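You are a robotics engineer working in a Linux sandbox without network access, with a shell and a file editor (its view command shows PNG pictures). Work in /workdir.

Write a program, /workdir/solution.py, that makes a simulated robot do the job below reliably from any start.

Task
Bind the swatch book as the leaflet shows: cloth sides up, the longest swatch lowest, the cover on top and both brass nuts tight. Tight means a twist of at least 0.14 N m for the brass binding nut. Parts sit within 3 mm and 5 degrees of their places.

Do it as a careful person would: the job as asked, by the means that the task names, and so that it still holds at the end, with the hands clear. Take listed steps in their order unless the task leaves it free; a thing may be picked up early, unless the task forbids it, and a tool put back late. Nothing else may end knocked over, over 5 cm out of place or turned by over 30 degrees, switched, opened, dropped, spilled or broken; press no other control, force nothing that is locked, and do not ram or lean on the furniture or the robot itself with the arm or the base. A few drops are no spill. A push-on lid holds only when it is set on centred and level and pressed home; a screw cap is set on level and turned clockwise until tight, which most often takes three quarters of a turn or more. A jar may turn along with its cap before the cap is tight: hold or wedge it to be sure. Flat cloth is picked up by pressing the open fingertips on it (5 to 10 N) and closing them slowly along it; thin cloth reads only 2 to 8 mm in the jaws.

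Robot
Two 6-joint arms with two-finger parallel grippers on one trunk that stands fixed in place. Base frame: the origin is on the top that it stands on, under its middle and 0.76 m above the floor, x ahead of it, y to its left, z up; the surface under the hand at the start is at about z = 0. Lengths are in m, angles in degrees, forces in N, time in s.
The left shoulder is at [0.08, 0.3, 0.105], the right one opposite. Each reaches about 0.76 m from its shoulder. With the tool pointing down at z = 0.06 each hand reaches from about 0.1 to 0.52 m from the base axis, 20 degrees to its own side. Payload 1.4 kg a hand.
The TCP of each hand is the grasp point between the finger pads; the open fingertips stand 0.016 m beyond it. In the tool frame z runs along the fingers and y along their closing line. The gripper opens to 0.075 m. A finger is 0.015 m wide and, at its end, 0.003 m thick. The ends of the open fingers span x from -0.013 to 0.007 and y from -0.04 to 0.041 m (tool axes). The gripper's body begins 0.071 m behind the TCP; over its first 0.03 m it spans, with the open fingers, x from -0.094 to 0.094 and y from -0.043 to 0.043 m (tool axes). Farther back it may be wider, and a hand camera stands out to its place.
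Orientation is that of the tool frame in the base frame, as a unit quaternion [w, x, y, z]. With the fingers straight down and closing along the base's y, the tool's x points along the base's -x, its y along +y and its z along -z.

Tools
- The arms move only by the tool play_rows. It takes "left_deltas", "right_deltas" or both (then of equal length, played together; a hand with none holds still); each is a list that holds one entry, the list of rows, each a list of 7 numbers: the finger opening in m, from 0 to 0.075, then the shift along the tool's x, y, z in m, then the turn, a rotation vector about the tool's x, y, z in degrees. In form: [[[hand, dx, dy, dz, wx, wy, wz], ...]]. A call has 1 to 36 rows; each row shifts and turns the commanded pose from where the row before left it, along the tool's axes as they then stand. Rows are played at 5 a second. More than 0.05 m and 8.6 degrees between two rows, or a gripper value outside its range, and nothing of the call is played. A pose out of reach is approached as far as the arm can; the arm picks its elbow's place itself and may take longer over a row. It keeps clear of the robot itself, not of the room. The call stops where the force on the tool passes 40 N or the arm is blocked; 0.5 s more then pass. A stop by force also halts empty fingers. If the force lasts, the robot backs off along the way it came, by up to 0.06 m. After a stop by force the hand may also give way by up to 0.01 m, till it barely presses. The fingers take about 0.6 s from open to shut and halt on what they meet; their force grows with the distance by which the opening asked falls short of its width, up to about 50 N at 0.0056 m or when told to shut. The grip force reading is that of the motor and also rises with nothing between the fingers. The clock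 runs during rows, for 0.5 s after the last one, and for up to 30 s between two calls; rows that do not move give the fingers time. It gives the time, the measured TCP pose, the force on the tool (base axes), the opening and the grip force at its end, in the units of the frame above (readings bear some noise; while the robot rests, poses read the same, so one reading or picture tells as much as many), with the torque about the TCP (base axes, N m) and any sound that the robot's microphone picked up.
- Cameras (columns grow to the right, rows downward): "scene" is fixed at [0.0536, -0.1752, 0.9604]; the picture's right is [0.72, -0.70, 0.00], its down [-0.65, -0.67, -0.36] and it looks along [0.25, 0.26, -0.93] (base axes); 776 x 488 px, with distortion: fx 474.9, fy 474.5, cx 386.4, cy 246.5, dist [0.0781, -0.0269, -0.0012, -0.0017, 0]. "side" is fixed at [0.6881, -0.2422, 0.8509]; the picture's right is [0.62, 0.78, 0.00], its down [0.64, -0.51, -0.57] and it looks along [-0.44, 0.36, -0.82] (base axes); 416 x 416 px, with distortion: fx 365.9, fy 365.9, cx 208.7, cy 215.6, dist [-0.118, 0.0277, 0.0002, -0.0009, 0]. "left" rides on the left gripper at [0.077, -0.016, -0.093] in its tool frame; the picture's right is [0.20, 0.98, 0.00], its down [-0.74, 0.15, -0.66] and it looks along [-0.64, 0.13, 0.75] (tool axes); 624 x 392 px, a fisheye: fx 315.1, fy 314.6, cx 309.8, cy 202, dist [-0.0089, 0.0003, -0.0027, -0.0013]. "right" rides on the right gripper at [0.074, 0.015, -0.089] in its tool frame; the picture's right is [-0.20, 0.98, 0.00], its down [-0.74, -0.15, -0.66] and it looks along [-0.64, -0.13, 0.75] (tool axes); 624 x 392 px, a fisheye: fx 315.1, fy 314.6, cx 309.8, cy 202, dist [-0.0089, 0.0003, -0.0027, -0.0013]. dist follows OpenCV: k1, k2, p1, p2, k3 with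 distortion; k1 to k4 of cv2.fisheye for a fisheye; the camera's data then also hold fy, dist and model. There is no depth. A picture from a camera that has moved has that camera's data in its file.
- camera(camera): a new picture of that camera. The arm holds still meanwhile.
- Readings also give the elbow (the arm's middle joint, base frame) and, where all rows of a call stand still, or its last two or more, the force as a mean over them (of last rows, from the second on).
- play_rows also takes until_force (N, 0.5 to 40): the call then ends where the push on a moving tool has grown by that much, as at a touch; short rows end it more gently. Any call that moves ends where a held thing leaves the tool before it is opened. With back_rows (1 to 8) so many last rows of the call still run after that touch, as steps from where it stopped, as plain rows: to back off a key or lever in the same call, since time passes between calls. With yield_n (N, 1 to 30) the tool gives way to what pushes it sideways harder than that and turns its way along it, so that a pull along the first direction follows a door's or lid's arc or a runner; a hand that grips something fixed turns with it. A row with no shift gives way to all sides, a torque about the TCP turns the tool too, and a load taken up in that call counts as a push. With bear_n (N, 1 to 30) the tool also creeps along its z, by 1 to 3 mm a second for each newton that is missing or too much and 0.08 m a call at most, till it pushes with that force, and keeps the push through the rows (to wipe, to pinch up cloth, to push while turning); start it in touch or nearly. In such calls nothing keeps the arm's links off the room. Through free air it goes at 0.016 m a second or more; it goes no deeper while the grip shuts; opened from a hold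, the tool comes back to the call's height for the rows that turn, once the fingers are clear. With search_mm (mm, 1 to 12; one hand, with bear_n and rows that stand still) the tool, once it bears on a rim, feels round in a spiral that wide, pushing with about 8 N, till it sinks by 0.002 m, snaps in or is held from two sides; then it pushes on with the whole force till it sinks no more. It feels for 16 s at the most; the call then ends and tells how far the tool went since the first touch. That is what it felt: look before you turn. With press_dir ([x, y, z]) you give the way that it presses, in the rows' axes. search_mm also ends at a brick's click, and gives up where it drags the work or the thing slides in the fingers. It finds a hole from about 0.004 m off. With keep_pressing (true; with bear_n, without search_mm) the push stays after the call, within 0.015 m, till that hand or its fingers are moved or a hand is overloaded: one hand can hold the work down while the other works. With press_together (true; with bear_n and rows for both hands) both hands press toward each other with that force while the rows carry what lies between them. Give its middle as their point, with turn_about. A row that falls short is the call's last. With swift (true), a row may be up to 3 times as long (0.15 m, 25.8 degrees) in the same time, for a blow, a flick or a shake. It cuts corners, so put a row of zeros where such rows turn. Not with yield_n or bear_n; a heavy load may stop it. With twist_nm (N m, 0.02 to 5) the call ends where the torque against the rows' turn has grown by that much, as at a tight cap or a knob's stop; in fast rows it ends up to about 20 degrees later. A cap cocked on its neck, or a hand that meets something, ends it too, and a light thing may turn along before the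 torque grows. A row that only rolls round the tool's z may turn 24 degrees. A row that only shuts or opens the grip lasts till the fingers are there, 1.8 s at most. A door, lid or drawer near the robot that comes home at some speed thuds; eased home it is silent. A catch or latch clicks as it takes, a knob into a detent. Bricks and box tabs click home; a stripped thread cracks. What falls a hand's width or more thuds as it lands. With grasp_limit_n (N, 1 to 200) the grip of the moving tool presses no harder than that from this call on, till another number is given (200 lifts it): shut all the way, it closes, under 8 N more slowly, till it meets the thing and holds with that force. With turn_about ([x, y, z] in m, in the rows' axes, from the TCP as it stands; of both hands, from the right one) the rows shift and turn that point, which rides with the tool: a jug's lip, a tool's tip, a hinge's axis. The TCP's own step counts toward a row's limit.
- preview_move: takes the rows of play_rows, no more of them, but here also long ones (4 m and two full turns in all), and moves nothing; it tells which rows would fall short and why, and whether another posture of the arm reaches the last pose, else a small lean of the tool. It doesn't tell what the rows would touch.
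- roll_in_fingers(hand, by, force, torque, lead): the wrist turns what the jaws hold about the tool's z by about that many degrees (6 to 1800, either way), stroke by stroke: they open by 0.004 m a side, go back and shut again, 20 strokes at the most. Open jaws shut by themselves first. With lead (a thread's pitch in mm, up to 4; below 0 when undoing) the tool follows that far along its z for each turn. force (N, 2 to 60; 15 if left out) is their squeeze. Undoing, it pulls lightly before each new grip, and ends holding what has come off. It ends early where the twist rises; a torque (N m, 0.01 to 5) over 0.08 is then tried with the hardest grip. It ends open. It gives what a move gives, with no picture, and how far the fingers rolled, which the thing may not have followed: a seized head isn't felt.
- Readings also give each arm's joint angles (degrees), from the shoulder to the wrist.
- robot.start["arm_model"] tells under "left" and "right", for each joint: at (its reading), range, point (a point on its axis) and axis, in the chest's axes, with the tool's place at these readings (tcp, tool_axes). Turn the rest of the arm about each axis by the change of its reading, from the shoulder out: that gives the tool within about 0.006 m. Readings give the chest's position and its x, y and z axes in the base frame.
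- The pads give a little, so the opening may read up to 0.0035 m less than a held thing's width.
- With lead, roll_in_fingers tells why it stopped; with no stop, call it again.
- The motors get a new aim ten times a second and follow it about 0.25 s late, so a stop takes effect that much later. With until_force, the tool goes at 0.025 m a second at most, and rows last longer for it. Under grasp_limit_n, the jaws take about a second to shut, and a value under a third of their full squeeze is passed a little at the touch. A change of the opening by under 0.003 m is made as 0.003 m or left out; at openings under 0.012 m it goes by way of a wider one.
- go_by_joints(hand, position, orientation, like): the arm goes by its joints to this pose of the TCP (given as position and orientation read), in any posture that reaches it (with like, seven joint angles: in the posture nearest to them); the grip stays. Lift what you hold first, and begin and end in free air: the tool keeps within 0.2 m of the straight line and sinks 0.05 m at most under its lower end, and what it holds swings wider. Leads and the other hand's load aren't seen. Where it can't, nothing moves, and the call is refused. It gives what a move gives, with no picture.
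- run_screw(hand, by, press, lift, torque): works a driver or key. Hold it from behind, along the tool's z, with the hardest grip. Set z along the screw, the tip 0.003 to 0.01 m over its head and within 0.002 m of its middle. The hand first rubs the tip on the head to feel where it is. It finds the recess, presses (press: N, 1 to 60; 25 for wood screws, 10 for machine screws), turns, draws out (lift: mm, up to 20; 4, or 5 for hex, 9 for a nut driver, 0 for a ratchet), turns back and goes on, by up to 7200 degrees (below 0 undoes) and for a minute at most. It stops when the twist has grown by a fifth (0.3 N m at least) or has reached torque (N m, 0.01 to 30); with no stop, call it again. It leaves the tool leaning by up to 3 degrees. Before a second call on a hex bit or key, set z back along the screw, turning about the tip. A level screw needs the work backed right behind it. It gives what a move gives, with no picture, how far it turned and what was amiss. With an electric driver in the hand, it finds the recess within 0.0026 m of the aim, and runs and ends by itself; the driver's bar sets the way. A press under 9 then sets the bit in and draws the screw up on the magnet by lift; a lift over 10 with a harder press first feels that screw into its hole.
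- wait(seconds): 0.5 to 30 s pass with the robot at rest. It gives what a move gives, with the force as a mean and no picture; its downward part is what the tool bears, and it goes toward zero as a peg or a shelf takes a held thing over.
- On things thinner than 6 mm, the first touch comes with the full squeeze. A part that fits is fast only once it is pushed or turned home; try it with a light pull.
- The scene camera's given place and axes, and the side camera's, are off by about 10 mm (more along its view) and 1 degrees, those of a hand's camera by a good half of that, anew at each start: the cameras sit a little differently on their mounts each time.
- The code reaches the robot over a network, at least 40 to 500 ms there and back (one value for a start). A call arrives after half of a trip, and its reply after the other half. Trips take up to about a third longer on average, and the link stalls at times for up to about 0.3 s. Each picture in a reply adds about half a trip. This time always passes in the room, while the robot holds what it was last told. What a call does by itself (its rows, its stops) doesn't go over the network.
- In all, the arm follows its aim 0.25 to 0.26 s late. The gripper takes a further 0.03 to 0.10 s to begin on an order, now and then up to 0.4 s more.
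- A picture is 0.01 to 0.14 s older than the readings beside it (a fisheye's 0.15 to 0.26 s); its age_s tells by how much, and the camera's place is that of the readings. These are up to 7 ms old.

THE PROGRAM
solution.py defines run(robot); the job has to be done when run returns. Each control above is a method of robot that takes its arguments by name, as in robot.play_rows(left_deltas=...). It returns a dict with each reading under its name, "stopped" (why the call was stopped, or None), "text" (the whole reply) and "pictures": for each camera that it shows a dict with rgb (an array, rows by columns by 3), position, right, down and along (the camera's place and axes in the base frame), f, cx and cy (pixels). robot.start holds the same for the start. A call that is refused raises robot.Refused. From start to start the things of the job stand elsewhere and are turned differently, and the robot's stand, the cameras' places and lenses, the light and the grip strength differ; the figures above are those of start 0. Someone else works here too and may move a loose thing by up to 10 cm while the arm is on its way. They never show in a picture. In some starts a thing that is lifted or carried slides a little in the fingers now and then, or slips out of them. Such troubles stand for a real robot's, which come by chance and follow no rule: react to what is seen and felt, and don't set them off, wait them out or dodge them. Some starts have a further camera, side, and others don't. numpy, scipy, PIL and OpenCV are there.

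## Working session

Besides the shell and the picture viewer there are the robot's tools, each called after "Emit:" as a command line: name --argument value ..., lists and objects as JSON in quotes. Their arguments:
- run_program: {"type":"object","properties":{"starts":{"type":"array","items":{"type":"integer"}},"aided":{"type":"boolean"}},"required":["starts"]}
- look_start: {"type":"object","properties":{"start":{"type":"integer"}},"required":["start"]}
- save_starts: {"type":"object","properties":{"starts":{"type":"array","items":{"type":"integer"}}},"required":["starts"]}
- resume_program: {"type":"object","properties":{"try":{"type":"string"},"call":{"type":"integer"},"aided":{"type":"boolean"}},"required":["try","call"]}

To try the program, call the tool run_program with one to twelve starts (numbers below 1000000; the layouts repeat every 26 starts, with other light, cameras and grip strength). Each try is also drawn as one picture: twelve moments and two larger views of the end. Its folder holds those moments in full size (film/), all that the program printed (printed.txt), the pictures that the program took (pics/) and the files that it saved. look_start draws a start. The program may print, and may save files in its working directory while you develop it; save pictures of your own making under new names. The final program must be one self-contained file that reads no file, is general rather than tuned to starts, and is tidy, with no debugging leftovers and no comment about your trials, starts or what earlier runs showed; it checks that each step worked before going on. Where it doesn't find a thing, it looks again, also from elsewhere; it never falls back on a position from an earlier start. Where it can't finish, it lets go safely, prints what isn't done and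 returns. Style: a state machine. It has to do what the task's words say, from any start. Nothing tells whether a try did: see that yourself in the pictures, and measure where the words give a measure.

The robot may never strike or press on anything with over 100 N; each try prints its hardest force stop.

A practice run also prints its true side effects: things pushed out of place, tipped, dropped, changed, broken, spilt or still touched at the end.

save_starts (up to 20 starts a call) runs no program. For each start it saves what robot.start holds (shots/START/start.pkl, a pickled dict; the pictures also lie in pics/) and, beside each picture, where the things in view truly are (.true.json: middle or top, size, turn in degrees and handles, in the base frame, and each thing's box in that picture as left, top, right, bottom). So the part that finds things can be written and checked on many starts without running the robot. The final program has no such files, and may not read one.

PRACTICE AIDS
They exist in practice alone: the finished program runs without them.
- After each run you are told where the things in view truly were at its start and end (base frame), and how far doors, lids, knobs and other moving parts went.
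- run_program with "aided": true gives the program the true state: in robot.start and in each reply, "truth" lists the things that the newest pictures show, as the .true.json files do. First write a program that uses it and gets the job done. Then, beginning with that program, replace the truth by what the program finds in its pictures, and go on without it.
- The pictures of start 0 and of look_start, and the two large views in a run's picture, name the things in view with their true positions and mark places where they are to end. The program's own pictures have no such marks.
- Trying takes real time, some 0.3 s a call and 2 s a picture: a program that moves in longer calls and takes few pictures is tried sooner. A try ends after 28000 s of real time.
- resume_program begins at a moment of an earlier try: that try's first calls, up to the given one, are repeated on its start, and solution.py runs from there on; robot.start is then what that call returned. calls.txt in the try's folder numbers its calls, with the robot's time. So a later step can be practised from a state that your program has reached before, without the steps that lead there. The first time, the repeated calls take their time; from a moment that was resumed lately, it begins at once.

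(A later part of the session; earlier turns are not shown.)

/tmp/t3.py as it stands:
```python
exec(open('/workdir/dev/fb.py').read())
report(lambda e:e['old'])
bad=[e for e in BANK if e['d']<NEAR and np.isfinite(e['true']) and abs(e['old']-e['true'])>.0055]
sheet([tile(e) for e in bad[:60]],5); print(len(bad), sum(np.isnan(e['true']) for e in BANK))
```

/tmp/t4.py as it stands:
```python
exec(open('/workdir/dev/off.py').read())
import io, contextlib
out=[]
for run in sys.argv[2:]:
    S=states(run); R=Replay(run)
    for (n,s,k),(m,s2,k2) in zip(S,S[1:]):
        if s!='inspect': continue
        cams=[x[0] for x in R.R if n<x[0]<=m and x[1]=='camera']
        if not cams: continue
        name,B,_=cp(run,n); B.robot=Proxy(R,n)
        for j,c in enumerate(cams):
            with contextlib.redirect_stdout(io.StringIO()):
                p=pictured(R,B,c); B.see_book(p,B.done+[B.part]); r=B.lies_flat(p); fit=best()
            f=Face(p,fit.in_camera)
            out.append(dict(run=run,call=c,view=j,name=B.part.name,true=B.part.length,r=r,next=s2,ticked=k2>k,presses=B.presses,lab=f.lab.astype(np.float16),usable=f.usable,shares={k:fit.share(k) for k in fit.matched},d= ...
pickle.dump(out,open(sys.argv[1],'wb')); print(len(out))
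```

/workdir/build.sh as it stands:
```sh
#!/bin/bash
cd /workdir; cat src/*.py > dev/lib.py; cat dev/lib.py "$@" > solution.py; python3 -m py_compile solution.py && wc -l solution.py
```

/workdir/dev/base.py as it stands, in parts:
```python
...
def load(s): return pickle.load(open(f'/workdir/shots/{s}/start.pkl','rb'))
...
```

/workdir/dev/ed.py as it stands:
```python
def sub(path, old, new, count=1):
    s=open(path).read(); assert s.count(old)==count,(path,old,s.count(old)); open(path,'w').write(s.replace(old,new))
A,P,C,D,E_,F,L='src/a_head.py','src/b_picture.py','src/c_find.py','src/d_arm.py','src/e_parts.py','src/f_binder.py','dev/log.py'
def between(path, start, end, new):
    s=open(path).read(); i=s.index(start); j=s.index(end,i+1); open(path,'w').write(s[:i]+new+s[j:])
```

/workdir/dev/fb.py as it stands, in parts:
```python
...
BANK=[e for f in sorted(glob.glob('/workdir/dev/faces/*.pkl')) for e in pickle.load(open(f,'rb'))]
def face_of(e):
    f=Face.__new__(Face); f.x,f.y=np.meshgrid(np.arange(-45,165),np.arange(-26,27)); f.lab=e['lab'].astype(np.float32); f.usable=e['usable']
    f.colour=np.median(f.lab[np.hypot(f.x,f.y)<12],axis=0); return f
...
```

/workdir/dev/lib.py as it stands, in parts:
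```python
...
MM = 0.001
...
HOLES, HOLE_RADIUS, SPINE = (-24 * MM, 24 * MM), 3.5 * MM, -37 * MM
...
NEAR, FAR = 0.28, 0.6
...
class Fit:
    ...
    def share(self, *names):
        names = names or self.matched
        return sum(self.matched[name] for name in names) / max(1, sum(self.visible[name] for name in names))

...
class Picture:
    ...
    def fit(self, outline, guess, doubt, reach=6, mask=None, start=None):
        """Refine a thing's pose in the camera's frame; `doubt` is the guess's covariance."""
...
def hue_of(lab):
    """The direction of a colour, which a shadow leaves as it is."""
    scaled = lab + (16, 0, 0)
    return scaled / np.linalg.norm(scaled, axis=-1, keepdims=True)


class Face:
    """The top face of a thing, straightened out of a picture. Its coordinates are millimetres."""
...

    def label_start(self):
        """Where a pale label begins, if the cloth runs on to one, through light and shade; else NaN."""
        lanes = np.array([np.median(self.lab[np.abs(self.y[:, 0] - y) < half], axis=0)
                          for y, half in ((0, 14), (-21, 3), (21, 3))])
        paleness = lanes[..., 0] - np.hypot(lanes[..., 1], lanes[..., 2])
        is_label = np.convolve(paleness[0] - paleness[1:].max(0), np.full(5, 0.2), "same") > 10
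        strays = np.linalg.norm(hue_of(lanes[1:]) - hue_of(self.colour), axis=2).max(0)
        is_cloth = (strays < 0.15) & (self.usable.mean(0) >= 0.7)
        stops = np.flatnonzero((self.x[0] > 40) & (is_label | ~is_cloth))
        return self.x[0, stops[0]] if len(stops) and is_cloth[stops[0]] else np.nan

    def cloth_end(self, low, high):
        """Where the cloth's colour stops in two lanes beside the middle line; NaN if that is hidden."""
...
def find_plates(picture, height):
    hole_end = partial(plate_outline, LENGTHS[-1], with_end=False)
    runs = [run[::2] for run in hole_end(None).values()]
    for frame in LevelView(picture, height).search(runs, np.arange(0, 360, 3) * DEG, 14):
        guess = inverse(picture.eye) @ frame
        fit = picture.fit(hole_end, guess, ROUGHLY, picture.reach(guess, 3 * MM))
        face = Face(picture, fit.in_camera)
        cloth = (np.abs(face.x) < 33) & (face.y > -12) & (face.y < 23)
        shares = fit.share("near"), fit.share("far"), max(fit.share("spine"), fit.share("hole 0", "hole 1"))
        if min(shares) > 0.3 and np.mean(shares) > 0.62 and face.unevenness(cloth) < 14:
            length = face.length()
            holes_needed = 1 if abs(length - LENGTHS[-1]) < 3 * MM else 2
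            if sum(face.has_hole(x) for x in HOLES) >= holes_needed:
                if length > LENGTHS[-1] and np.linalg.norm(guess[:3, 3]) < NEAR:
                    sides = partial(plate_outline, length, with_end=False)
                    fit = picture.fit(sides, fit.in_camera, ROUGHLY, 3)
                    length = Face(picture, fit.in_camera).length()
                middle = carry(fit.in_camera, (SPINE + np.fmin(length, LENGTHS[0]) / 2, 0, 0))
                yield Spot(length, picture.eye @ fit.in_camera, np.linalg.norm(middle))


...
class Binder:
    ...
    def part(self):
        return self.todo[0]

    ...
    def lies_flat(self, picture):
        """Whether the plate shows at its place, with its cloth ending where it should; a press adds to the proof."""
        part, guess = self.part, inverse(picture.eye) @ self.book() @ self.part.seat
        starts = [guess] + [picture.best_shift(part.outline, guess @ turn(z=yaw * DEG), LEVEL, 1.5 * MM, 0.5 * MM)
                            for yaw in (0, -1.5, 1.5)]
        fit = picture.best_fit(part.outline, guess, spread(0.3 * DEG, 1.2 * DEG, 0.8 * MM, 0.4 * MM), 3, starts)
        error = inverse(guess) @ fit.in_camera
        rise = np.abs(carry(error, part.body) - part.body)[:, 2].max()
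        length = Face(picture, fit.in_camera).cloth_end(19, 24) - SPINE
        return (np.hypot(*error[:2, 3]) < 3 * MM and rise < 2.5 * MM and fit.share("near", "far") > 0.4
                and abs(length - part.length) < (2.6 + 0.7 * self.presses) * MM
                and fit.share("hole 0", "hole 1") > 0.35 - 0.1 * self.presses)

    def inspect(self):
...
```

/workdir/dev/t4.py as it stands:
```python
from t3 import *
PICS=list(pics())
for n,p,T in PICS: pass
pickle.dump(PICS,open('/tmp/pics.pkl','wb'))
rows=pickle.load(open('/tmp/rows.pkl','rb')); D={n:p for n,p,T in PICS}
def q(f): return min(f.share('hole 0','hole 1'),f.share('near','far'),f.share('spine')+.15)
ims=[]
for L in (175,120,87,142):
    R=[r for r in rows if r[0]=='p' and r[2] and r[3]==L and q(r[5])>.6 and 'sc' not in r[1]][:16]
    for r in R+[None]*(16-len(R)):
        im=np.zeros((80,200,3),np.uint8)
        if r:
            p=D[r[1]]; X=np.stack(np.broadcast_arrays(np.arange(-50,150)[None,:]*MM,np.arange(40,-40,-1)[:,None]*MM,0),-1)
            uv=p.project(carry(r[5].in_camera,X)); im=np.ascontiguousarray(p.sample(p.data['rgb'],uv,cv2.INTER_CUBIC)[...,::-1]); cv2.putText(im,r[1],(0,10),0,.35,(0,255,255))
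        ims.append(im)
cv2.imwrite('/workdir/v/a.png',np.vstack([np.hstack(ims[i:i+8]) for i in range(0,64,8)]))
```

```bash
cd /workdir && for d in runs/028_* runs/029_* runs/03*; do echo -n "$(basename $d):$(ls $d/pics 2>/dev/null | grep -c png) "; done; echo; ls dev/bank | wc -l; ls dev/bank | tail -30 | tr '\n' ' '; ls dev
```

```text
028_start156:0 028_start157:0 028_start158:0 028_start159:0 028_start163:0 028_start166:0 028_start167:0 028_start170:0 028_start172:0 028_start173:0 028_start175:0 028_start177:0 029_start160:0 029_start161:0 029_start162:0 029_start164:0 029_start165:0 029_start168:0 029_start174:0 029_start176:0 029_start178:0 029_start179:0 029_start180:0 029_start181:0 030_start178:10 031_start182:118 031_start183:121 031_start184:114 031_start185:121 031_start186:118 031_start187:118 031_start188:117 031_start189:117 031_start190:147 031_start191:143 031_start192:118 031_start193:180 032_start193:165 033_start175:89 033_start178:93 033_start181:108 033_start184:90 033_start191:168 033_start193:252 
12
015_start0.pkl 015_start1.pkl 015_start12.pkl 015_start18.pkl 015_start2.pkl 015_start21.pkl 015_start24.pkl 015_start25.pkl 015_start4.pkl 015_start5.pkl 015_start7.pkl 015_start9.pkl bank
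bank.py
base.py
cal1.py
cal2.py
cal3.pkl
cal3.py
coll.py
cover.py
dbg.py
ed.py
exp_1.py
exp_2.py
exp_3.py
exp_4.py
exp_5.py
exp_head.py
faces
faces.py
fb.py
fing.py
fit0.py
fr.py
geo.py
lenient.py
lib.py
log.py
mock.py
mont.py
mount.py
moves.py
off.py
plan0.py
plan1.py
reach.py
src_029
src_031
strip.py
sv.py
t1.py
t10.py
t11.py
t12.py
t13.py
t14.py
t15.py
t16.py
t17.py
t18.py
t19.py
t2.py
t20.py
t21.py
t22.py
t23.py
t24.py
t25.py
t26.py
t27.py
t28.py
t29.py
t3.py
t30.py
t31.py
t32.py
t33.py
t34.py
t35.py
t36.py
t37.py
t38.py
t3b.py
t4.py
t40.py
t41.py
t42.py
t43.py
t44.py
t45.py
t46.py
t47.py
t48.py
t5.py
t50.py
t51.py
t52.py
t53.py
t54.py
t55.py
t56.py
t57.py
t58.py
t5b.py
t6.py
t7.py
t8.py
t9.py
```

```bash
cd /workdir && (timeout 560 python3 /tmp/t4.py /tmp/in1.pkl 032_start193 033_start175 033_start178 033_start181 2>&1 | tail -3) & cd /workdir; timeout 560 python3 /tmp/t4.py /tmp/in2.pkl 033_start184 033_start191 033_start193 2>&1 | tail -3; wait
cat > /tmp/t5.py <<'EOF'
exec(open('/workdir/dev/fb.py').read())
E=pickle.load(open('/tmp/in1.pkl','rb'))+pickle.load(open('/tmp/in2.pkl','rb'))
for e in E:
    f=face_of(e); e['lab0']=(f.label_start()*MM-SPINE-e['true'])*1e3
    h=[hue_of(np.median(f.lab[(np.abs(f.y-y)<3)&(f.x>-30)&(f.x*MM<SPINE+e['true']-.003)&f.usable],axis=0)) for y in (-21,21)]
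    e['dh']=np.linalg.norm(h[0]-h[1])
pos=[e for e in E if e['r']]
print(len(E),len(pos),'label nan',sum(np.isnan(e['lab0']) for e in pos if e['true']>.09))
print(np.sort([round(e['lab0']) for e in pos if np.isfinite(e['lab0'])]))
print(np.sort([round(e['dh'],2) for e in pos])[-15:])
for e in E:
    if not e['r'] or not e['ticked'] or e['dh']>.1: print(e['run'],e['call'],e['view'],e['name'][-8:],e['r'],e['next'],e['ticked'],round(e['lab0'],1),round(e['dh'],2),round((e['old']-e['true'])*1e3,1),{k[:6]:round(v,2) for k,v in e['shares'].items()})
EOF
python3 /tmp/t5.py
```

```text
    book (279.9 64.2 0.0 yaw -90.6 tilt 0.0 0.0) back [-0.5 1.0 0.0 | 0.0 0.0 -0.3] | post 0:32/32 post 1:25/32 BACK(281 10 yaw -90)
    flat True spine:18/18 near:24/25 far:21/25 hole 0:5/20 hole 1:13/20 end:14/14 [0.5 0.4 -0.3 | 0.1 0.1 0.5] TRUE(281 56 45 yaw -90 tilt 0)
63
    book (280.9 164.3 0.0 yaw -89.4 tilt 0.0 0.0) back [-0.6 -0.3 0.0 | 0.0 0.0 0.4] | post 0:26/32 post 1:28/32 BACK(280 111 yaw -90)
    flat False spine:0/18 near:47/47 far:5/47 hole 0:10/20 hole 1:17/20 end:9/14 [0.1 -0.1 -0.5 | -0.0 0.1 -0.1] TRUE(322 129 16 yaw -94 tilt 3)
174
237 99 label nan 5
[-12 -12 -12 -11 -11 -11 -11 -11 -11 -11 -11 -11 -11 -11 -11 -11 -11 -11 -11 -11 -11 -11 -11 -11 -11 -11 -11 -11 -11 -11 -11 -11 -11 -11 -11 -11 -11 -11 -11 -11 -11 -11 -11 -11 -11 -11 -11 -11 -11
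 -11 -11 -11 -11 -11 -11 -11 -10 -10 -10 -10 -10 -10 -10 -10 -10 -10 -10 -10 -10 -10 -10 -10 -10 -10 -10  -9  -9  -9  -9  -8  -8  -8  -5  -4  -2]
[0.03 0.03 0.04 0.04 0.04 0.04 0.05 0.05 0.05 0.05 0.05 0.06 0.07 0.07 0.09]
033_start175 274 0 he cover False finish True nan 0.05 -0.5 {'spine': 1.0, 'near': 1.0, 'far': 1.0, 'hole 0': 0.3, 'hole 1': 0.25, 'end': 0.79}
033_start191 52 1 f 175 mm False choose True -11.0 0.05 0.5 {'spine': 0.89, 'near': 0.02, 'far': 0.98, 'hole 0': 0.3, 'hole 1': 0.35, 'end': 0.57}
033_start193 115 0 f 164 mm False inspect False nan 0.67 -9.5 {'spine': 0.83, 'near': 1.0, 'far': 0.02, 'hole 0': 0.25, 'hole 1': 0.2, 'end': 0.07}
033_start193 117 1 f 164 mm False inspect False nan 0.73 -10.5 {'spine': 0.17, 'near': 0.98, 'far': 0.11, 'hole 0': 0.4, 'hole 1': 0.5, 'end': 0.64}
033_start193 119 0 f 164 mm False press False nan 0.68 -10.5 {'spine': 0.83, 'near': 1.0, 'far': 0.13, 'hole 0': 0.4, 'hole 1': 0.15, 'end': 0.29}
033_start193 121 1 f 164 mm False press False nan 0.72 -10.5 {'spine': 0.17, 'near': 1.0, 'far': 0.19, 'hole 0': 0.3, 'hole 1': 0.7, 'end': 0.64}
033_start193 126 0 f 164 mm False inspect False nan 0.68 -8.5 {'spine': 0.83, 'near': 1.0, 'far': 0.02, 'hole 0': 0.15, 'hole 1': 0.25, 'end': 0.0}
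033_start193 128 1 f 164 mm False inspect False nan 0.73 -10.5 {'spine': 0.17, 'near': 1.0, 'far': 0.13, 'hole 0': 0.3, 'hole 1': 0.6, 'end': 0.64}
033_start193 130 0 f 164 mm False press False nan 0.68 -9.5 {'spine': 0.78, 'near': 1.0, 'far': 0.06, 'hole 0': 0.35, 'hole 1': 0.3, 'end': 0.14}
033_start193 132 1 f 164 mm False press False nan 0.72 -10.5 {'spine': 0.17, 'near': 1.0, 'far': 0.17, 'hole 0': 0.25, 'hole 1': 0.25, 'end': 0.64}
033_start193 137 0 f 164 mm False inspect False nan 0.68 -9.5 {'spine': 0.83, 'near': 1.0, 'far': 0.06, 'hole 0': 0.25, 'hole 1': 0.15, 'end': 0.14}
033_start193 139 1 f 164 mm False inspect False nan 0.73 -10.5 {'spine': 0.22, 'near': 1.0, 'far': 0.11, 'hole 0': 0.25, 'hole 1': 0.5, 'end': 0.64}
033_start193 141 0 f 164 mm False press False nan 0.67 -8.5 {'spine': 0.89, 'near': 1.0, 'far': 0.0, 'hole 0': 0.2, 'hole 1': 0.25, 'end': 0.21}
033_start193 143 1 f 164 mm False press False nan 0.67 -10.5 {'spine': 0.0, 'near': 0.98, 'far': 0.04, 'hole 0': 0.45, 'hole 1': 0.5, 'end': 0.57}
033_start193 148 0 f 164 mm False inspect False nan 0.66 -8.5 {'spine': 0.67, 'near': 1.0, 'far': 0.02, 'hole 0': 0.3, 'hole 1': 0.15, 'end': 0.0}
033_start193 150 1 f 164 mm False inspect False nan 0.73 -10.5 {'spine': 0.11, 'near': 1.0, 'far': 0.13, 'hole 0': 0.35, 'hole 1': 0.5, 'end': 0.64}
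033_start193 152 0 f 164 mm False press False nan 0.67 -8.5 {'spine': 0.83, 'near': 1.0, 'far': 0.02, 'hole 0': 0.4, 'hole 1': 0.2, 'end': 0.07}
033_start193 154 1 f 164 mm False press False nan 0.67 -10.5 {'spine': 0.61, 'near': 0.98, 'far': 0.11, 'hole 0': 0.5, 'hole 1': 0.55, 'end': 0.64}
033_start193 159 0 f 164 mm False inspect False nan 0.68 -8.5 {'spine': 0.78, 'near': 0.96, 'far': 0.02, 'hole 0': 0.15, 'hole 1': 0.15, 'end': 0.0}
033_start193 161 1 f 164 mm False inspect False nan 0.73 -11.5 {'spine': 0.17, 'near': 1.0, 'far': 0.09, 'hole 0': 0.6, 'hole 1': 0.35, 'end': 0.0}
033_start193 163 0 f 164 mm False press False nan 0.67 -8.5 {'spine': 0.83, 'near': 1.0, 'far': 0.04, 'hole 0': 0.2, 'hole 1': 0.2, 'end': 0.07}
033_start193 165 1 f 164 mm False press False nan 0.73 -10.5 {'spine': 0.22, 'near': 1.0, 'far': 0.11, 'hole 0': 0.35, 'hole 1': 0.6, 'end': 0.64}
033_start193 170 0 f 164 mm False inspect False nan 0.68 -9.5 {'spine': 0.67, 'near': 1.0, 'far': 0.06, 'hole 0': 0.35, 'hole 1': 0.2, 'end': 0.21}
033_start193 172 1 f 164 mm False inspect False nan 0.68 -10.5 {'spine': 0.22, 'near': 0.98, 'far': 0.06, 'hole 0': 0.5, 'hole 1': 0.55, 'end': 0.57}
033_start193 174 0 f 164 mm False press False nan 0.68 -9.5 {'spine': 0.83, 'near': 0.96, 'far': 0.11, 'hole 0': 0.2, 'hole 1': 0.2, 'end': 0.21}
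033_start193 176 1 f 164 mm False press False nan 0.73 -10.5 {'spine': 0.06, 'near': 1.0, 'far': 0.11, 'hole 0': 0.25, 'hole 1': 0.55, 'end': 0.64}
033_start193 181 0 f 164 mm False inspect False nan 0.68 -9.5 {'spine': 0.83, 'near': 1.0, 'far': 0.09, 'hole 0': 0.25, 'hole 1': 0.2, 'end': 0.36}
033_start193 183 1 f 164 mm False inspect False nan 0.73 -11.5 {'spine': 0.22, 'near': 1.0, 'far': 0.13, 'hole 0': 0.4, 'hole 1': 0.4, 'end': 0.29}
033_start193 185 0 f 164 mm False press False nan 0.68 -9.5 {'spine': 0.89, 'near': 1.0, 'far': 0.02, 'hole 0': 0.35, 'hole 1': 0.2, 'end': 0.21}
033_start193 187 1 f 164 mm False press False nan 0.73 -11.5 {'spine': 0.17, 'near': 1.0, 'far': 0.06, 'hole 0': 0.45, 'hole 1': 0.6, 'end': 0.36}
033_start193 192 0 f 164 mm False inspect False nan 0.68 -9.5 {'spine': 0.83, 'near': 1.0, 'far': 0.04, 'hole 0': 0.3, 'hole 1': 0.1, 'end': 0.07}
033_start193 194 1 f 164 mm False inspect False nan 0.73 -10.5 {'spine': 0.17, 'near': 1.0, 'far': 0.09, 'hole 0': 0.5, 'hole 1': 0.6, 'end': 0.57}
033_start193 196 0 f 164 mm False press False nan 0.67 -8.5 {'spine': 0.83, 'near': 1.0, 'far': 0.04, 'hole 0': 0.25, 'hole 1': 0.25, 'end': 0.07}
033_start193 198 1 f 164 mm False press False nan 0.73 -10.5 {'spine': 0.17, 'near': 1.0, 'far': 0.11, 'hole 0': 0.4, 'hole 1': 0.8, 'end': 0.64}
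033_start193 203 0 f 164 mm False inspect False nan 0.68 -8.5 {'spine': 0.78, 'near': 1.0, 'far': 0.04, 'hole 0': 0.3, 'hole 1': 0.1, 'end': 0.07}
033_start193 205 1 f 164 mm False inspect False nan 0.73 -10.5 {'spine': 0.22, 'near': 1.0, 'far': 0.11, 'hole 0': 0.4, 'hole 1': 0.55, 'end': 0.64}
033_start193 207 0 f 164 mm False press False nan 0.68 -8.5 {'spine': 0.83, 'near': 1.0, 'far': 0.02, 'hole 0': 0.4, 'hole 1': 0.2, 'end': 0.07}
033_start193 209 1 f 164 mm False press False nan 0.73 -11.5 {'spine': 0.22, 'near': 1.0, 'far': 0.13, 'hole 0': 0.4, 'hole 1': 0.6, 'end': 0.21}
033_start193 214 0 f 164 mm False inspect False nan 0.68 -10.5 {'spine': 0.72, 'near': 1.0, 'far': 0.06, 'hole 0': 0.3, 'hole 1': 0.2, 'end': 0.29}
033_start193 216 1 f 164 mm False inspect False nan 0.68 -10.5 {'spine': 0.61, 'near': 0.98, 'far': 0.06, 'hole 0': 0.6, 'hole 1': 0.55, 'end': 0.5}
033_start193 218 0 f 164 mm False press False nan 0.68 -9.5 {'spine': 0.78, 'near': 1.0, 'far': 0.06, 'hole 0': 0.2, 'hole 1': 0.2, 'end': 0.21}
033_start193 220 1 f 164 mm False press False nan 0.73 -11.5 {'spine': 0.17, 'near': 1.0, 'far': 0.11, 'hole 0': 0.5, 'hole 1': 0.55, 'end': 0.07}
033_start193 225 0 f 164 mm False inspect False nan 0.66 -9.5 {'spine': 0.72, 'near': 1.0, 'far': 0.04, 'hole 0': 0.2, 'hole 1': 0.15, 'end': 0.29}
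033_start193 227 1 f 164 mm False inspect False nan 0.73 -10.5 {'spine': 0.11, 'near': 1.0, 'far': 0.13, 'hole 0': 0.3, 'hole 1': 0.6, 'end': 0.64}
033_start193 229 0 f 164 mm False press False nan 0.67 -9.5 {'spine': 0.72, 'near': 1.0, 'far': 0.04, 'hole 0': 0.25, 'hole 1': 0.1, 'end': 0.21}
033_start193 231 1 f 164 mm False press False nan 0.73 -11.5 {'spine': 0.17, 'near': 1.0, 'far': 0.13, 'hole 0': 0.55, 'hole 1': 0.6, 'end': 0.14}
033_start193 236 0 f 164 mm False inspect False nan 0.67 -9.5 {'spine': 0.67, 'near': 1.0, 'far': 0.11, 'hole 0': 0.15, 'hole 1': 0.25, 'end': 0.29}
033_start193 238 1 f 164 mm False inspect False nan 0.73 -10.5 {'spine': 0.17, 'near': 1.0, 'far': 0.15, 'hole 0': 0.35, 'hole 1': 0.55, 'end': 0.64}
033_start193 240 0 f 164 mm False press False nan 0.67 -9.5 {'spine': 0.78, 'near': 1.0, 'far': 0.06, 'hole 0': 0.4, 'hole 1': 0.2, 'end': 0.29}
033_start193 242 1 f 164 mm False press False nan 0.73 -11.5 {'spine': 0.17, 'near': 1.0, 'far': 0.13, 'hole 0': 0.55, 'hole 1': 0.5, 'end': 0.21}
033_start193 247 0 f 164 mm False inspect False nan 0.67 -10.5 {'spine': 0.72, 'near': 1.0, 'far': 0.11, 'hole 0': 0.2, 'hole 1': 0.15, 'end': 0.29}
033_start193 249 1 f 164 mm False inspect False nan 0.73 -10.5 {'spine': 0.06, 'near': 1.0, 'far': 0.13, 'hole 0': 0.4, 'hole 1': 0.7, 'end': 0.64}
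033_start193 251 0 f 164 mm False press False nan 0.67 -8.5 {'spine': 0.83, 'near': 1.0, 'far': 0.0, 'hole 0': 0.3, 'hole 1': 0.2, 'end': 0.36}
033_start193 253 1 f 164 mm False press False nan 0.67 -10.5 {'spine': 0.28, 'near': 0.98, 'far': 0.06, 'hole 0': 0.5, 'hole 1': 0.3, 'end': 0.57}
033_start193 258 0 f 164 mm False inspect False nan 0.68 -9.5 {'spine': 0.78, 'near': 0.98, 'far': 0.09, 'hole 0': 0.1, 'hole 1': 0.15, 'end': 0.21}
033_start193 260 1 f 164 mm False inspect False nan 0.73 -10.5 {'spine': 0.11, 'near': 1.0, 'far': 0.13, 'hole 0': 0.65, 'hole 1': 0.8, 'end': 0.64}
033_start193 262 0 f 164 mm False press False nan 0.67 -8.5 {'spine': 0.89, 'near': 1.0, 'far': 0.02, 'hole 0': 0.25, 'hole 1': 0.2, 'end': 0.07}
033_start193 264 1 f 164 mm False press False nan 0.68 -10.5 {'spine': 0.56, 'near': 0.96, 'far': 0.06, 'hole 0': 0.55, 'hole 1': 0.4, 'end': 0.57}
033_start193 269 0 f 164 mm False inspect False nan 0.67 -9.5 {'spine': 0.78, 'near': 1.0, 'far': 0.09, 'hole 0': 0.2, 'hole 1': 0.2, 'end': 0.14}
033_start193 271 1 f 164 mm False inspect False nan 0.73 -10.5 {'spine': 0.11, 'near': 1.0, 'far': 0.13, 'hole 0': 0.35, 'hole 1': 0.55, 'end': 0.57}
033_start193 273 0 f 164 mm False press False nan 0.67 -9.5 {'spine': 0.78, 'near': 1.0, 'far': 0.11, 'hole 0': 0.1, 'hole 1': 0.1, 'end': 0.14}
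033_start193 275 1 f 164 mm False press False nan 0.73 -10.5 {'spine': 0.22, 'near': 1.0, 'far': 0.15, 'hole 0': 0.4, 'hole 1': 0.7, 'end': 0.64}
033_start193 280 0 f 164 mm False inspect False nan 0.67 -9.5 {'spine': 0.72, 'near': 1.0, 'far': 0.11, 'hole 0': 0.2, 'hole 1': 0.15, 'end': 0.14}
033_start193 282 1 f 164 mm False inspect False nan 0.73 -10.5 {'spine': 0.17, 'near': 1.0, 'far': 0.13, 'hole 0': 0.35, 'hole 1': 0.7, 'end': 0.57}
033_start193 284 0 f 164 mm False press False nan 0.67 -8.5 {'spine': 0.78, 'near': 1.0, 'far': 0.04, 'hole 0': 0.15, 'hole 1': 0.1, 'end': 0.0}
033_start193 286 1 f 164 mm False press False nan 0.73 -11.5 {'spine': 0.22, 'near': 1.0, 'far': 0.11, 'hole 0': 0.45, 'hole 1': 0.7, 'end': 0.21}
033_start193 291 0 f 164 mm False inspect False nan 0.66 -9.5 {'spine': 0.78, 'near': 1.0, 'far': 0.02, 'hole 0': 0.25, 'hole 1': 0.2, 'end': 0.14}
033_start193 293 1 f 164 mm False inspect False nan 0.68 -10.5 {'spine': 0.78, 'near': 0.98, 'far': 0.04, 'hole 0': 0.4, 'hole 1': 0.45, 'end': 0.64}
033_start193 295 0 f 164 mm False press False nan 0.66 -8.5 {'spine': 0.83, 'near': 1.0, 'far': 0.02, 'hole 0': 0.25, 'hole 1': 0.15, 'end': 0.21}
033_start193 297 1 f 164 mm False press False nan 0.73 -11.5 {'spine': 0.17, 'near': 1.0, 'far': 0.15, 'hole 0': 0.4, 'hole 1': 0.6, 'end': 0.21}
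033_start193 302 0 f 164 mm False inspect False nan 0.67 -9.5 {'spine': 0.72, 'near': 1.0, 'far': 0.04, 'hole 0': 0.35, 'hole 1': 0.15, 'end': 0.29}
033_start193 304 1 f 164 mm False inspect False nan 0.67 -10.5 {'spine': 0.78, 'near': 0.98, 'far': 0.02, 'hole 0': 0.45, 'hole 1': 0.55, 'end': 0.57}
033_start193 306 0 f 164 mm False press False nan 0.67 -8.5 {'spine': 0.83, 'near': 1.0, 'far': 0.02, 'hole 0': 0.35, 'hole 1': 0.25, 'end': 0.07}
033_start193 308 1 f 164 mm False press False nan 0.73 -11.5 {'spine': 0.11, 'near': 1.0, 'far': 0.15, 'hole 0': 0.55, 'hole 1': 0.6, 'end': 0.43}
033_start193 313 0 f 164 mm False inspect False nan 0.67 -10.5 {'spine': 0.67, 'near': 1.0, 'far': 0.17, 'hole 0': 0.15, 'hole 1': 0.25, 'end': 0.29}
033_start193 315 1 f 164 mm False inspect False nan 0.67 -10.5 {'spine': 0.78, 'near': 0.98, 'far': 0.04, 'hole 0': 0.25, 'hole 1': 0.55, 'end': 0.64}
033_start193 317 0 f 164 mm False press False nan 0.67 -8.5 {'spine': 0.83, 'near': 1.0, 'far': 0.04, 'hole 0': 0.35, 'hole 1': 0.2, 'end': 0.0}
033_start193 319 1 f 164 mm False press False nan 0.73 -10.5 {'spine': 0.06, 'near': 1.0, 'far': 0.06, 'hole 0': 0.3, 'hole 1': 0.75, 'end': 0.57}
033_start193 324 0 f 164 mm False inspect False nan 0.67 -9.5 {'spine': 0.72, 'near': 1.0, 'far': 0.09, 'hole 0': 0.3, 'hole 1': 0.2, 'end': 0.36}
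033_start193 326 1 f 164 mm False inspect False nan 0.68 -10.5 {'spine': 0.67, 'near': 0.98, 'far': 0.06, 'hole 0': 0.4, 'hole 1': 0.45, 'end': 0.57}
033_start193 328 0 f 164 mm False press False nan 0.66 -9.5 {'spine': 0.78, 'near': 1.0, 'far': 0.02, 'hole 0': 0.3, 'hole 1': 0.25, 'end': 0.21}
033_start193 330 1 f 164 mm False press False nan 0.73 -11.5 {'spine': 0.11, 'near': 1.0, 'far': 0.13, 'hole 0': 0.5, 'hole 1': 0.7, 'end': 0.29}
033_start193 335 0 f 164 mm False inspect False nan 0.67 -9.5 {'spine': 0.67, 'near': 1.0, 'far': 0.04, 'hole 0': 0.25, 'hole 1': 0.1, 'end': 0.07}
033_start193 337 1 f 164 mm False inspect False nan 0.73 -11.5 {'spine': 0.17, 'near': 1.0, 'far': 0.15, 'hole 0': 0.4, 'hole 1': 0.65, 'end': 0.36}
033_start193 339 0 f 164 mm False press False nan 0.66 -9.5 {'spine': 0.67, 'near': 1.0, 'far': 0.04, 'hole 0': 0.3, 'hole 1': 0.15, 'end': 0.21}
033_start193 341 1 f 164 mm False press False nan 0.68 -10.5 {'spine': 0.72, 'near': 0.98, 'far': 0.04, 'hole 0': 0.3, 'hole 1': 0.25, 'end': 0.64}
033_start193 346 0 f 164 mm False inspect False nan 0.67 -8.5 {'spine': 0.67, 'near': 1.0, 'far': 0.02, 'hole 0': 0.3, 'hole 1': 0.2, 'end': 0.07}
033_start193 348 1 f 164 mm False inspect False nan 0.73 -11.5 {'spine': 0.11, 'near': 1.0, 'far': 0.13, 'hole 0': 0.65, 'hole 1': 0.4, 'end': 0.07}
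033_start193 350 0 f 164 mm False press False nan 0.67 -8.5 {'spine': 0.78, 'near': 1.0, 'far': 0.02, 'hole 0': 0.2, 'hole 1': 0.2, 'end': 0.07}
033_start193 352 1 f 164 mm False press False nan 0.68 -10.5 {'spine': 0.78, 'near': 0.98, 'far': 0.09, 'hole 0': 0.45, 'hole 1': 0.55, 'end': 0.5}
033_start193 357 0 f 164 mm False inspect False nan 0.67 -10.5 {'spine': 0.61, 'near': 0.98, 'far': 0.11, 'hole 0': 0.25, 'hole 1': 0.2, 'end': 0.36}
033_start193 359 1 f 164 mm False inspect False nan 0.73 -10.5 {'spine': 0.0, 'near': 1.0, 'far': 0.06, 'hole 0': 0.6, 'hole 1': 0.7, 'end': 0.36}
033_start193 361 0 f 164 mm False press False nan 0.67 -8.5 {'spine': 0.83, 'near': 1.0, 'far': 0.0, 'hole 0': 0.25, 'hole 1': 0.1, 'end': 0.21}
033_start193 363 1 f 164 mm False press False nan 0.68 -10.5 {'spine': 0.61, 'near': 0.98, 'far': 0.06, 'hole 0': 0.35, 'hole 1': 0.45, 'end': 0.64}
033_start193 368 0 f 164 mm False inspect False nan 0.67 -8.5 {'spine': 0.72, 'near': 1.0, 'far': 0.02, 'hole 0': 0.25, 'hole 1': 0.3, 'end': 0.0}
033_start193 370 1 f 164 mm False inspect False nan 0.73 -10.5 {'spine': 0.06, 'near': 1.0, 'far': 0.19, 'hole 0': 0.45, 'hole 1': 0.55, 'end': 0.64}
033_start193 372 0 f 164 mm False press False nan 0.66 -8.5 {'spine': 0.83, 'near': 1.0, 'far': 0.0, 'hole 0': 0.25, 'hole 1': 0.05, 'end': 0.21}
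033_start193 374 1 f 164 mm False press False nan 0.73 -11.5 {'spine': 0.17, 'near': 1.0, 'far': 0.11, 'hole 0': 0.4, 'hole 1': 0.65, 'end': 0.5}
033_start193 379 0 f 164 mm False inspect False nan 0.68 -9.5 {'spine': 0.78, 'near': 1.0, 'far': 0.06, 'hole 0': 0.3, 'hole 1': 0.2, 'end': 0.29}
033_start193 381 1 f 164 mm False inspect False nan 0.67 -10.5 {'spine': 0.67, 'near': 0.98, 'far': 0.04, 'hole 0': 0.45, 'hole 1': 0.6, 'end': 0.64}
033_start193 383 0 f 164 mm False press False nan 0.67 -8.5 {'spine': 0.72, 'near': 1.0, 'far': 0.04, 'hole 0': 0.3, 'hole 1': 0.2, 'end': 0.14}
033_start193 385 1 f 164 mm False press False nan 0.73 -11.5 {'spine': 0.17, 'near': 1.0, 'far': 0.15, 'hole 0': 0.55, 'hole 1': 0.55, 'end': 0.07}
033_start193 390 0 f 164 mm False inspect False nan 0.67 -9.5 {'spine': 0.72, 'near': 1.0, 'far': 0.04, 'hole 0': 0.35, 'hole 1': 0.2, 'end': 0.29}
033_start193 392 1 f 164 mm False inspect False nan 0.73 -11.5 {'spine': 0.11, 'near': 1.0, 'far': 0.11, 'hole 0': 0.7, 'hole 1': 0.45, 'end': 0.57}
033_start193 394 0 f 164 mm False press False nan 0.67 -8.5 {'spine': 0.83, 'near': 1.0, 'far': 0.0, 'hole 0': 0.35, 'hole 1': 0.1, 'end': 0.07}
033_start193 396 1 f 164 mm False press False nan 0.68 -10.5 {'spine': 0.33, 'near': 0.98, 'far': 0.04, 'hole 0': 0.45, 'hole 1': 0.5, 'end': 0.64}
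033_start193 401 0 f 164 mm False inspect False nan 0.67 -8.5 {'spine': 0.83, 'near': 1.0, 'far': 0.0, 'hole 0': 0.35, 'hole 1': 0.15, 'end': 0.07}
033_start193 403 1 f 164 mm False inspect False nan 0.73 -10.5 {'spine': 0.06, 'near': 1.0, 'far': 0.17, 'hole 0': 0.4, 'hole 1': 0.65, 'end': 0.5}
033_start193 405 0 f 164 mm False press False nan 0.67 -8.5 {'spine': 0.78, 'near': 1.0, 'far': 0.04, 'hole 0': 0.3, 'hole 1': 0.15, 'end': 0.14}
033_start193 407 1 f 164 mm False press False nan 0.68 -10.5 {'spine': 0.33, 'near': 0.98, 'far': 0.11, 'hole 0': 0.55, 'hole 1': 0.55, 'end': 0.57}
033_start193 412 0 f 164 mm False inspect False nan 0.67 -9.5 {'spine': 0.78, 'near': 0.98, 'far': 0.09, 'hole 0': 0.35, 'hole 1': 0.25, 'end': 0.21}
033_start193 414 1 f 164 mm False inspect False nan 0.73 -10.5 {'spine': 0.0, 'near': 1.0, 'far': 0.09, 'hole 0': 0.4, 'hole 1': 0.7, 'end': 0.64}
033_start193 416 0 f 164 mm False press False nan 0.67 -8.5 {'spine': 0.72, 'near': 1.0, 'far': 0.02, 'hole 0': 0.25, 'hole 1': 0.2, 'end': 0.21}
033_start193 418 1 f 164 mm False press False nan 0.68 -10.5 {'spine': 0.78, 'near': 0.98, 'far': 0.09, 'hole 0': 0.4, 'hole 1': 0.45, 'end': 0.64}
033_start193 423 0 f 164 mm False inspect False nan 0.67 -9.5 {'spine': 0.78, 'near': 1.0, 'far': 0.13, 'hole 0': 0.2, 'hole 1': 0.1, 'end': 0.21}
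033_start193 425 1 f 164 mm False inspect False nan 0.72 -10.5 {'spine': 0.0, 'near': 1.0, 'far': 0.13, 'hole 0': 0.4, 'hole 1': 0.6, 'end': 0.64}
033_start193 427 0 f 164 mm False press False nan 0.67 -9.5 {'spine': 0.78, 'near': 1.0, 'far': 0.02, 'hole 0': 0.2, 'hole 1': 0.25, 'end': 0.07}
033_start193 429 1 f 164 mm False press False nan 0.68 -10.5 {'spine': 0.72, 'near': 0.98, 'far': 0.04, 'hole 0': 0.35, 'hole 1': 0.35, 'end': 0.64}
033_start193 434 0 f 164 mm False inspect False nan 0.68 -10.5 {'spine': 0.78, 'near': 0.98, 'far': 0.11, 'hole 0': 0.4, 'hole 1': 0.3, 'end': 0.21}
033_start193 436 1 f 164 mm False inspect False nan 0.73 -11.5 {'spine': 0.11, 'near': 1.0, 'far': 0.06, 'hole 0': 0.6, 'hole 1': 0.4, 'end': 0.0}
033_start193 438 0 f 164 mm False press False nan 0.67 -9.5 {'spine': 0.83, 'near': 1.0, 'far': 0.09, 'hole 0': 0.45, 'hole 1': 0.15, 'end': 0.14}
033_start193 440 1 f 164 mm False press False nan 0.68 -10.5 {'spine': 0.33, 'near': 0.98, 'far': 0.04, 'hole 0': 0.6, 'hole 1': 0.65, 'end': 0.57}
033_start193 445 0 f 164 mm False inspect False nan 0.68 -8.5 {'spine': 0.83, 'near': 0.98, 'far': 0.02, 'hole 0': 0.3, 'hole 1': 0.25, 'end': 0.21}
033_start193 447 1 f 164 mm False inspect False nan 0.73 -10.5 {'spine': 0.06, 'near': 1.0, 'far': 0.11, 'hole 0': 0.3, 'hole 1': 0.85, 'end': 0.5}
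033_start193 449 0 f 164 mm False press False nan 0.68 -8.5 {'spine': 0.83, 'near': 1.0, 'far': 0.04, 'hole 0': 0.3, 'hole 1': 0.2, 'end': 0.21}
033_start193 451 1 f 164 mm False press False nan 0.68 -10.5 {'spine': 0.67, 'near': 0.98, 'far': 0.06, 'hole 0': 0.4, 'hole 1': 0.6, 'end': 0.57}
033_start193 456 0 f 164 mm False inspect False nan 0.67 -9.5 {'spine': 0.72, 'near': 1.0, 'far': 0.04, 'hole 0': 0.3, 'hole 1': 0.3, 'end': 0.14}
033_start193 458 1 f 164 mm False inspect False nan 0.73 -11.5 {'spine': 0.11, 'near': 1.0, 'far': 0.06, 'hole 0': 0.5, 'hole 1': 0.55, 'end': 0.14}
033_start193 460 0 f 164 mm False press False nan 0.67 -9.5 {'spine': 0.78, 'near': 1.0, 'far': 0.04, 'hole 0': 0.1, 'hole 1': 0.2, 'end': 0.21}
033_start193 462 1 f 164 mm False press False nan 0.68 -10.5 {'spine': 0.78, 'near': 0.98, 'far': 0.04, 'hole 0': 0.45, 'hole 1': 0.45, 'end': 0.71}
033_start193 467 0 f 164 mm False inspect False nan 0.68 -9.5 {'spine': 0.72, 'near': 1.0, 'far': 0.04, 'hole 0': 0.25, 'hole 1': 0.2, 'end': 0.14}
033_start193 469 1 f 164 mm False inspect False nan 0.73 -10.5 {'spine': 0.11, 'near': 1.0, 'far': 0.09, 'hole 0': 0.45, 'hole 1': 0.65, 'end': 0.64}
033_start193 471 0 f 164 mm False press False nan 0.67 -8.5 {'spine': 0.78, 'near': 1.0, 'far': 0.06, 'hole 0': 0.2, 'hole 1': 0.2, 'end': 0.0}
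033_start193 473 1 f 164 mm False press False nan 0.73 -11.5 {'spine': 0.11, 'near': 1.0, 'far': 0.13, 'hole 0': 0.35, 'hole 1': 0.65, 'end': 0.5}
033_start193 478 0 f 164 mm False inspect False nan 0.67 -8.5 {'spine': 0.67, 'near': 1.0, 'far': 0.0, 'hole 0': 0.25, 'hole 1': 0.2, 'end': 0.14}
033_start193 480 1 f 164 mm False inspect False nan 0.68 -10.5 {'spine': 0.78, 'near': 0.96, 'far': 0.09, 'hole 0': 0.45, 'hole 1': 0.45, 'end': 0.71}
033_start193 482 0 f 164 mm False recover False nan 0.67 -9.5 {'spine': 0.83, 'near': 1.0, 'far': 0.04, 'hole 0': 0.2, 'hole 1': 0.15, 'end': 0.14}
033_start193 484 1 f 164 mm False recover False nan 0.73 -10.5 {'spine': 0.0, 'near': 1.0, 'far': 0.11, 'hole 0': 0.5, 'hole 1': 0.85, 'end': 0.64}
```

```bash
cd /workdir && cat > /tmp/e3.py <<'EOF'
exec(open('/workdir/dev/ed.py').read())
sub(C, '''    def label_start(self):
        """Where a pale label begins, if the cloth runs on to one, through light and shade; else NaN."""
        lanes = np.array([np.median(self.lab[np.abs(self.y[:, 0] - y) < half], axis=0)
                          for y, half in ((0, 14), (-21, 3), (21, 3))])
''', '''    def lanes(self):
        """The colours along the middle and along either side."""
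        return np.array([np.median(self.lab[np.abs(self.y[:, 0] - y) < half], axis=0)
                         for y, half in ((0, 14), (-21, 3), (21, 3))])

    def sides_agree(self):
        """Whether one cloth lies on both sides of the holes."""
        _, one, other = hue_of(self.lanes()[:, (np.abs(self.x[0]) < 33) & self.usable.all(0)])
        return np.sum(np.linalg.norm(one - other, axis=1) > 0.3) <= len(one) / 2

    def label_start(self):
        """Where a pale label begins, if the cloth runs on to one, through light and shade; else NaN."""
        lanes = self.lanes()
''')
sub(F, '''        length = Face(picture, fit.in_camera).cloth_end(19, 24) - SPINE
        return (np.hypot(*error[:2, 3]) < 3 * MM and rise < 2.5 * MM and fit.share("near", "far") > 0.4
                and abs(length - part.length) < (2.6 + 0.7 * self.presses) * MM
''', '''        face = Face(picture, fit.in_camera)
        return (np.hypot(*error[:2, 3]) < 3 * MM and rise < 2.5 * MM and fit.share("near", "far") > 0.4
                and abs(face.cloth_end(19, 24) - SPINE - part.length) < (2.6 + 0.7 * self.presses) * MM
                and fit.share("hole 0", "hole 1") > 0.35 - 0.1 * self.presses and face.sides_agree())
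''')
sub(F, '''                and fit.share("hole 0", "hole 1") > 0.35 - 0.1 * self.presses)
''', '')
EOF
python3 /tmp/e3.py && ./build.sh && cat > /tmp/t5.py <<'EOF'
exec(open('/workdir/dev/fb.py').read())
E=pickle.load(open('/tmp/in1.pkl','rb'))+pickle.load(open('/tmp/in2.pkl','rb'))
def frac(f):
    _, one, other = hue_of(f.lanes()[:, (np.abs(f.x[0]) < 33) & f.usable.all(0)]); return round(float(np.mean(np.linalg.norm(one - other, axis=1) > 0.3)),2) if len(one) else -1
from collections import Counter
print(Counter((e['ticked'],bool(face_of(e).sides_agree()),frac(face_of(e))) for e in E))
G=[e for e in BANK if e['d']<NEAR and abs(e['old']-e['true'])<.004]
print(Counter(bool(face_of(e).sides_agree()) for e in G))
EOF
python3 /tmp/t5.py; grep -n "Setback\|#1[01][0-9] " runs/033_start193/log.txt | head -20; ls runs/033_start193/cp | sort -n | sed -n 8,24p | tr '\n' ' '
```

```text
1818 solution.py
Counter({(False, False, 1.0): 136, (True, True, 0.0): 94, (True, True, 0.17): 3, (True, True, 0.05): 1, (True, True, 0.08): 1, (True, True, 0.06): 1, (True, True, 0.15): 1})
Counter({True: 978})
69: 260.3 #106 line_up [1] left
73: 266.9 #110 thread [1] left
76: 269.2 #111 recover [1] left
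77: 271.6 #113 inspect [1] left
88: 277.1 #117 inspect [1] left
60.pkl 63.pkl 67.pkl 72.pkl 79.pkl 84.pkl 95.pkl 96.pkl 99.pkl 106.pkl 110.pkl 111.pkl 113.pkl 117.pkl 121.pkl 124.pkl 128.pkl 
```

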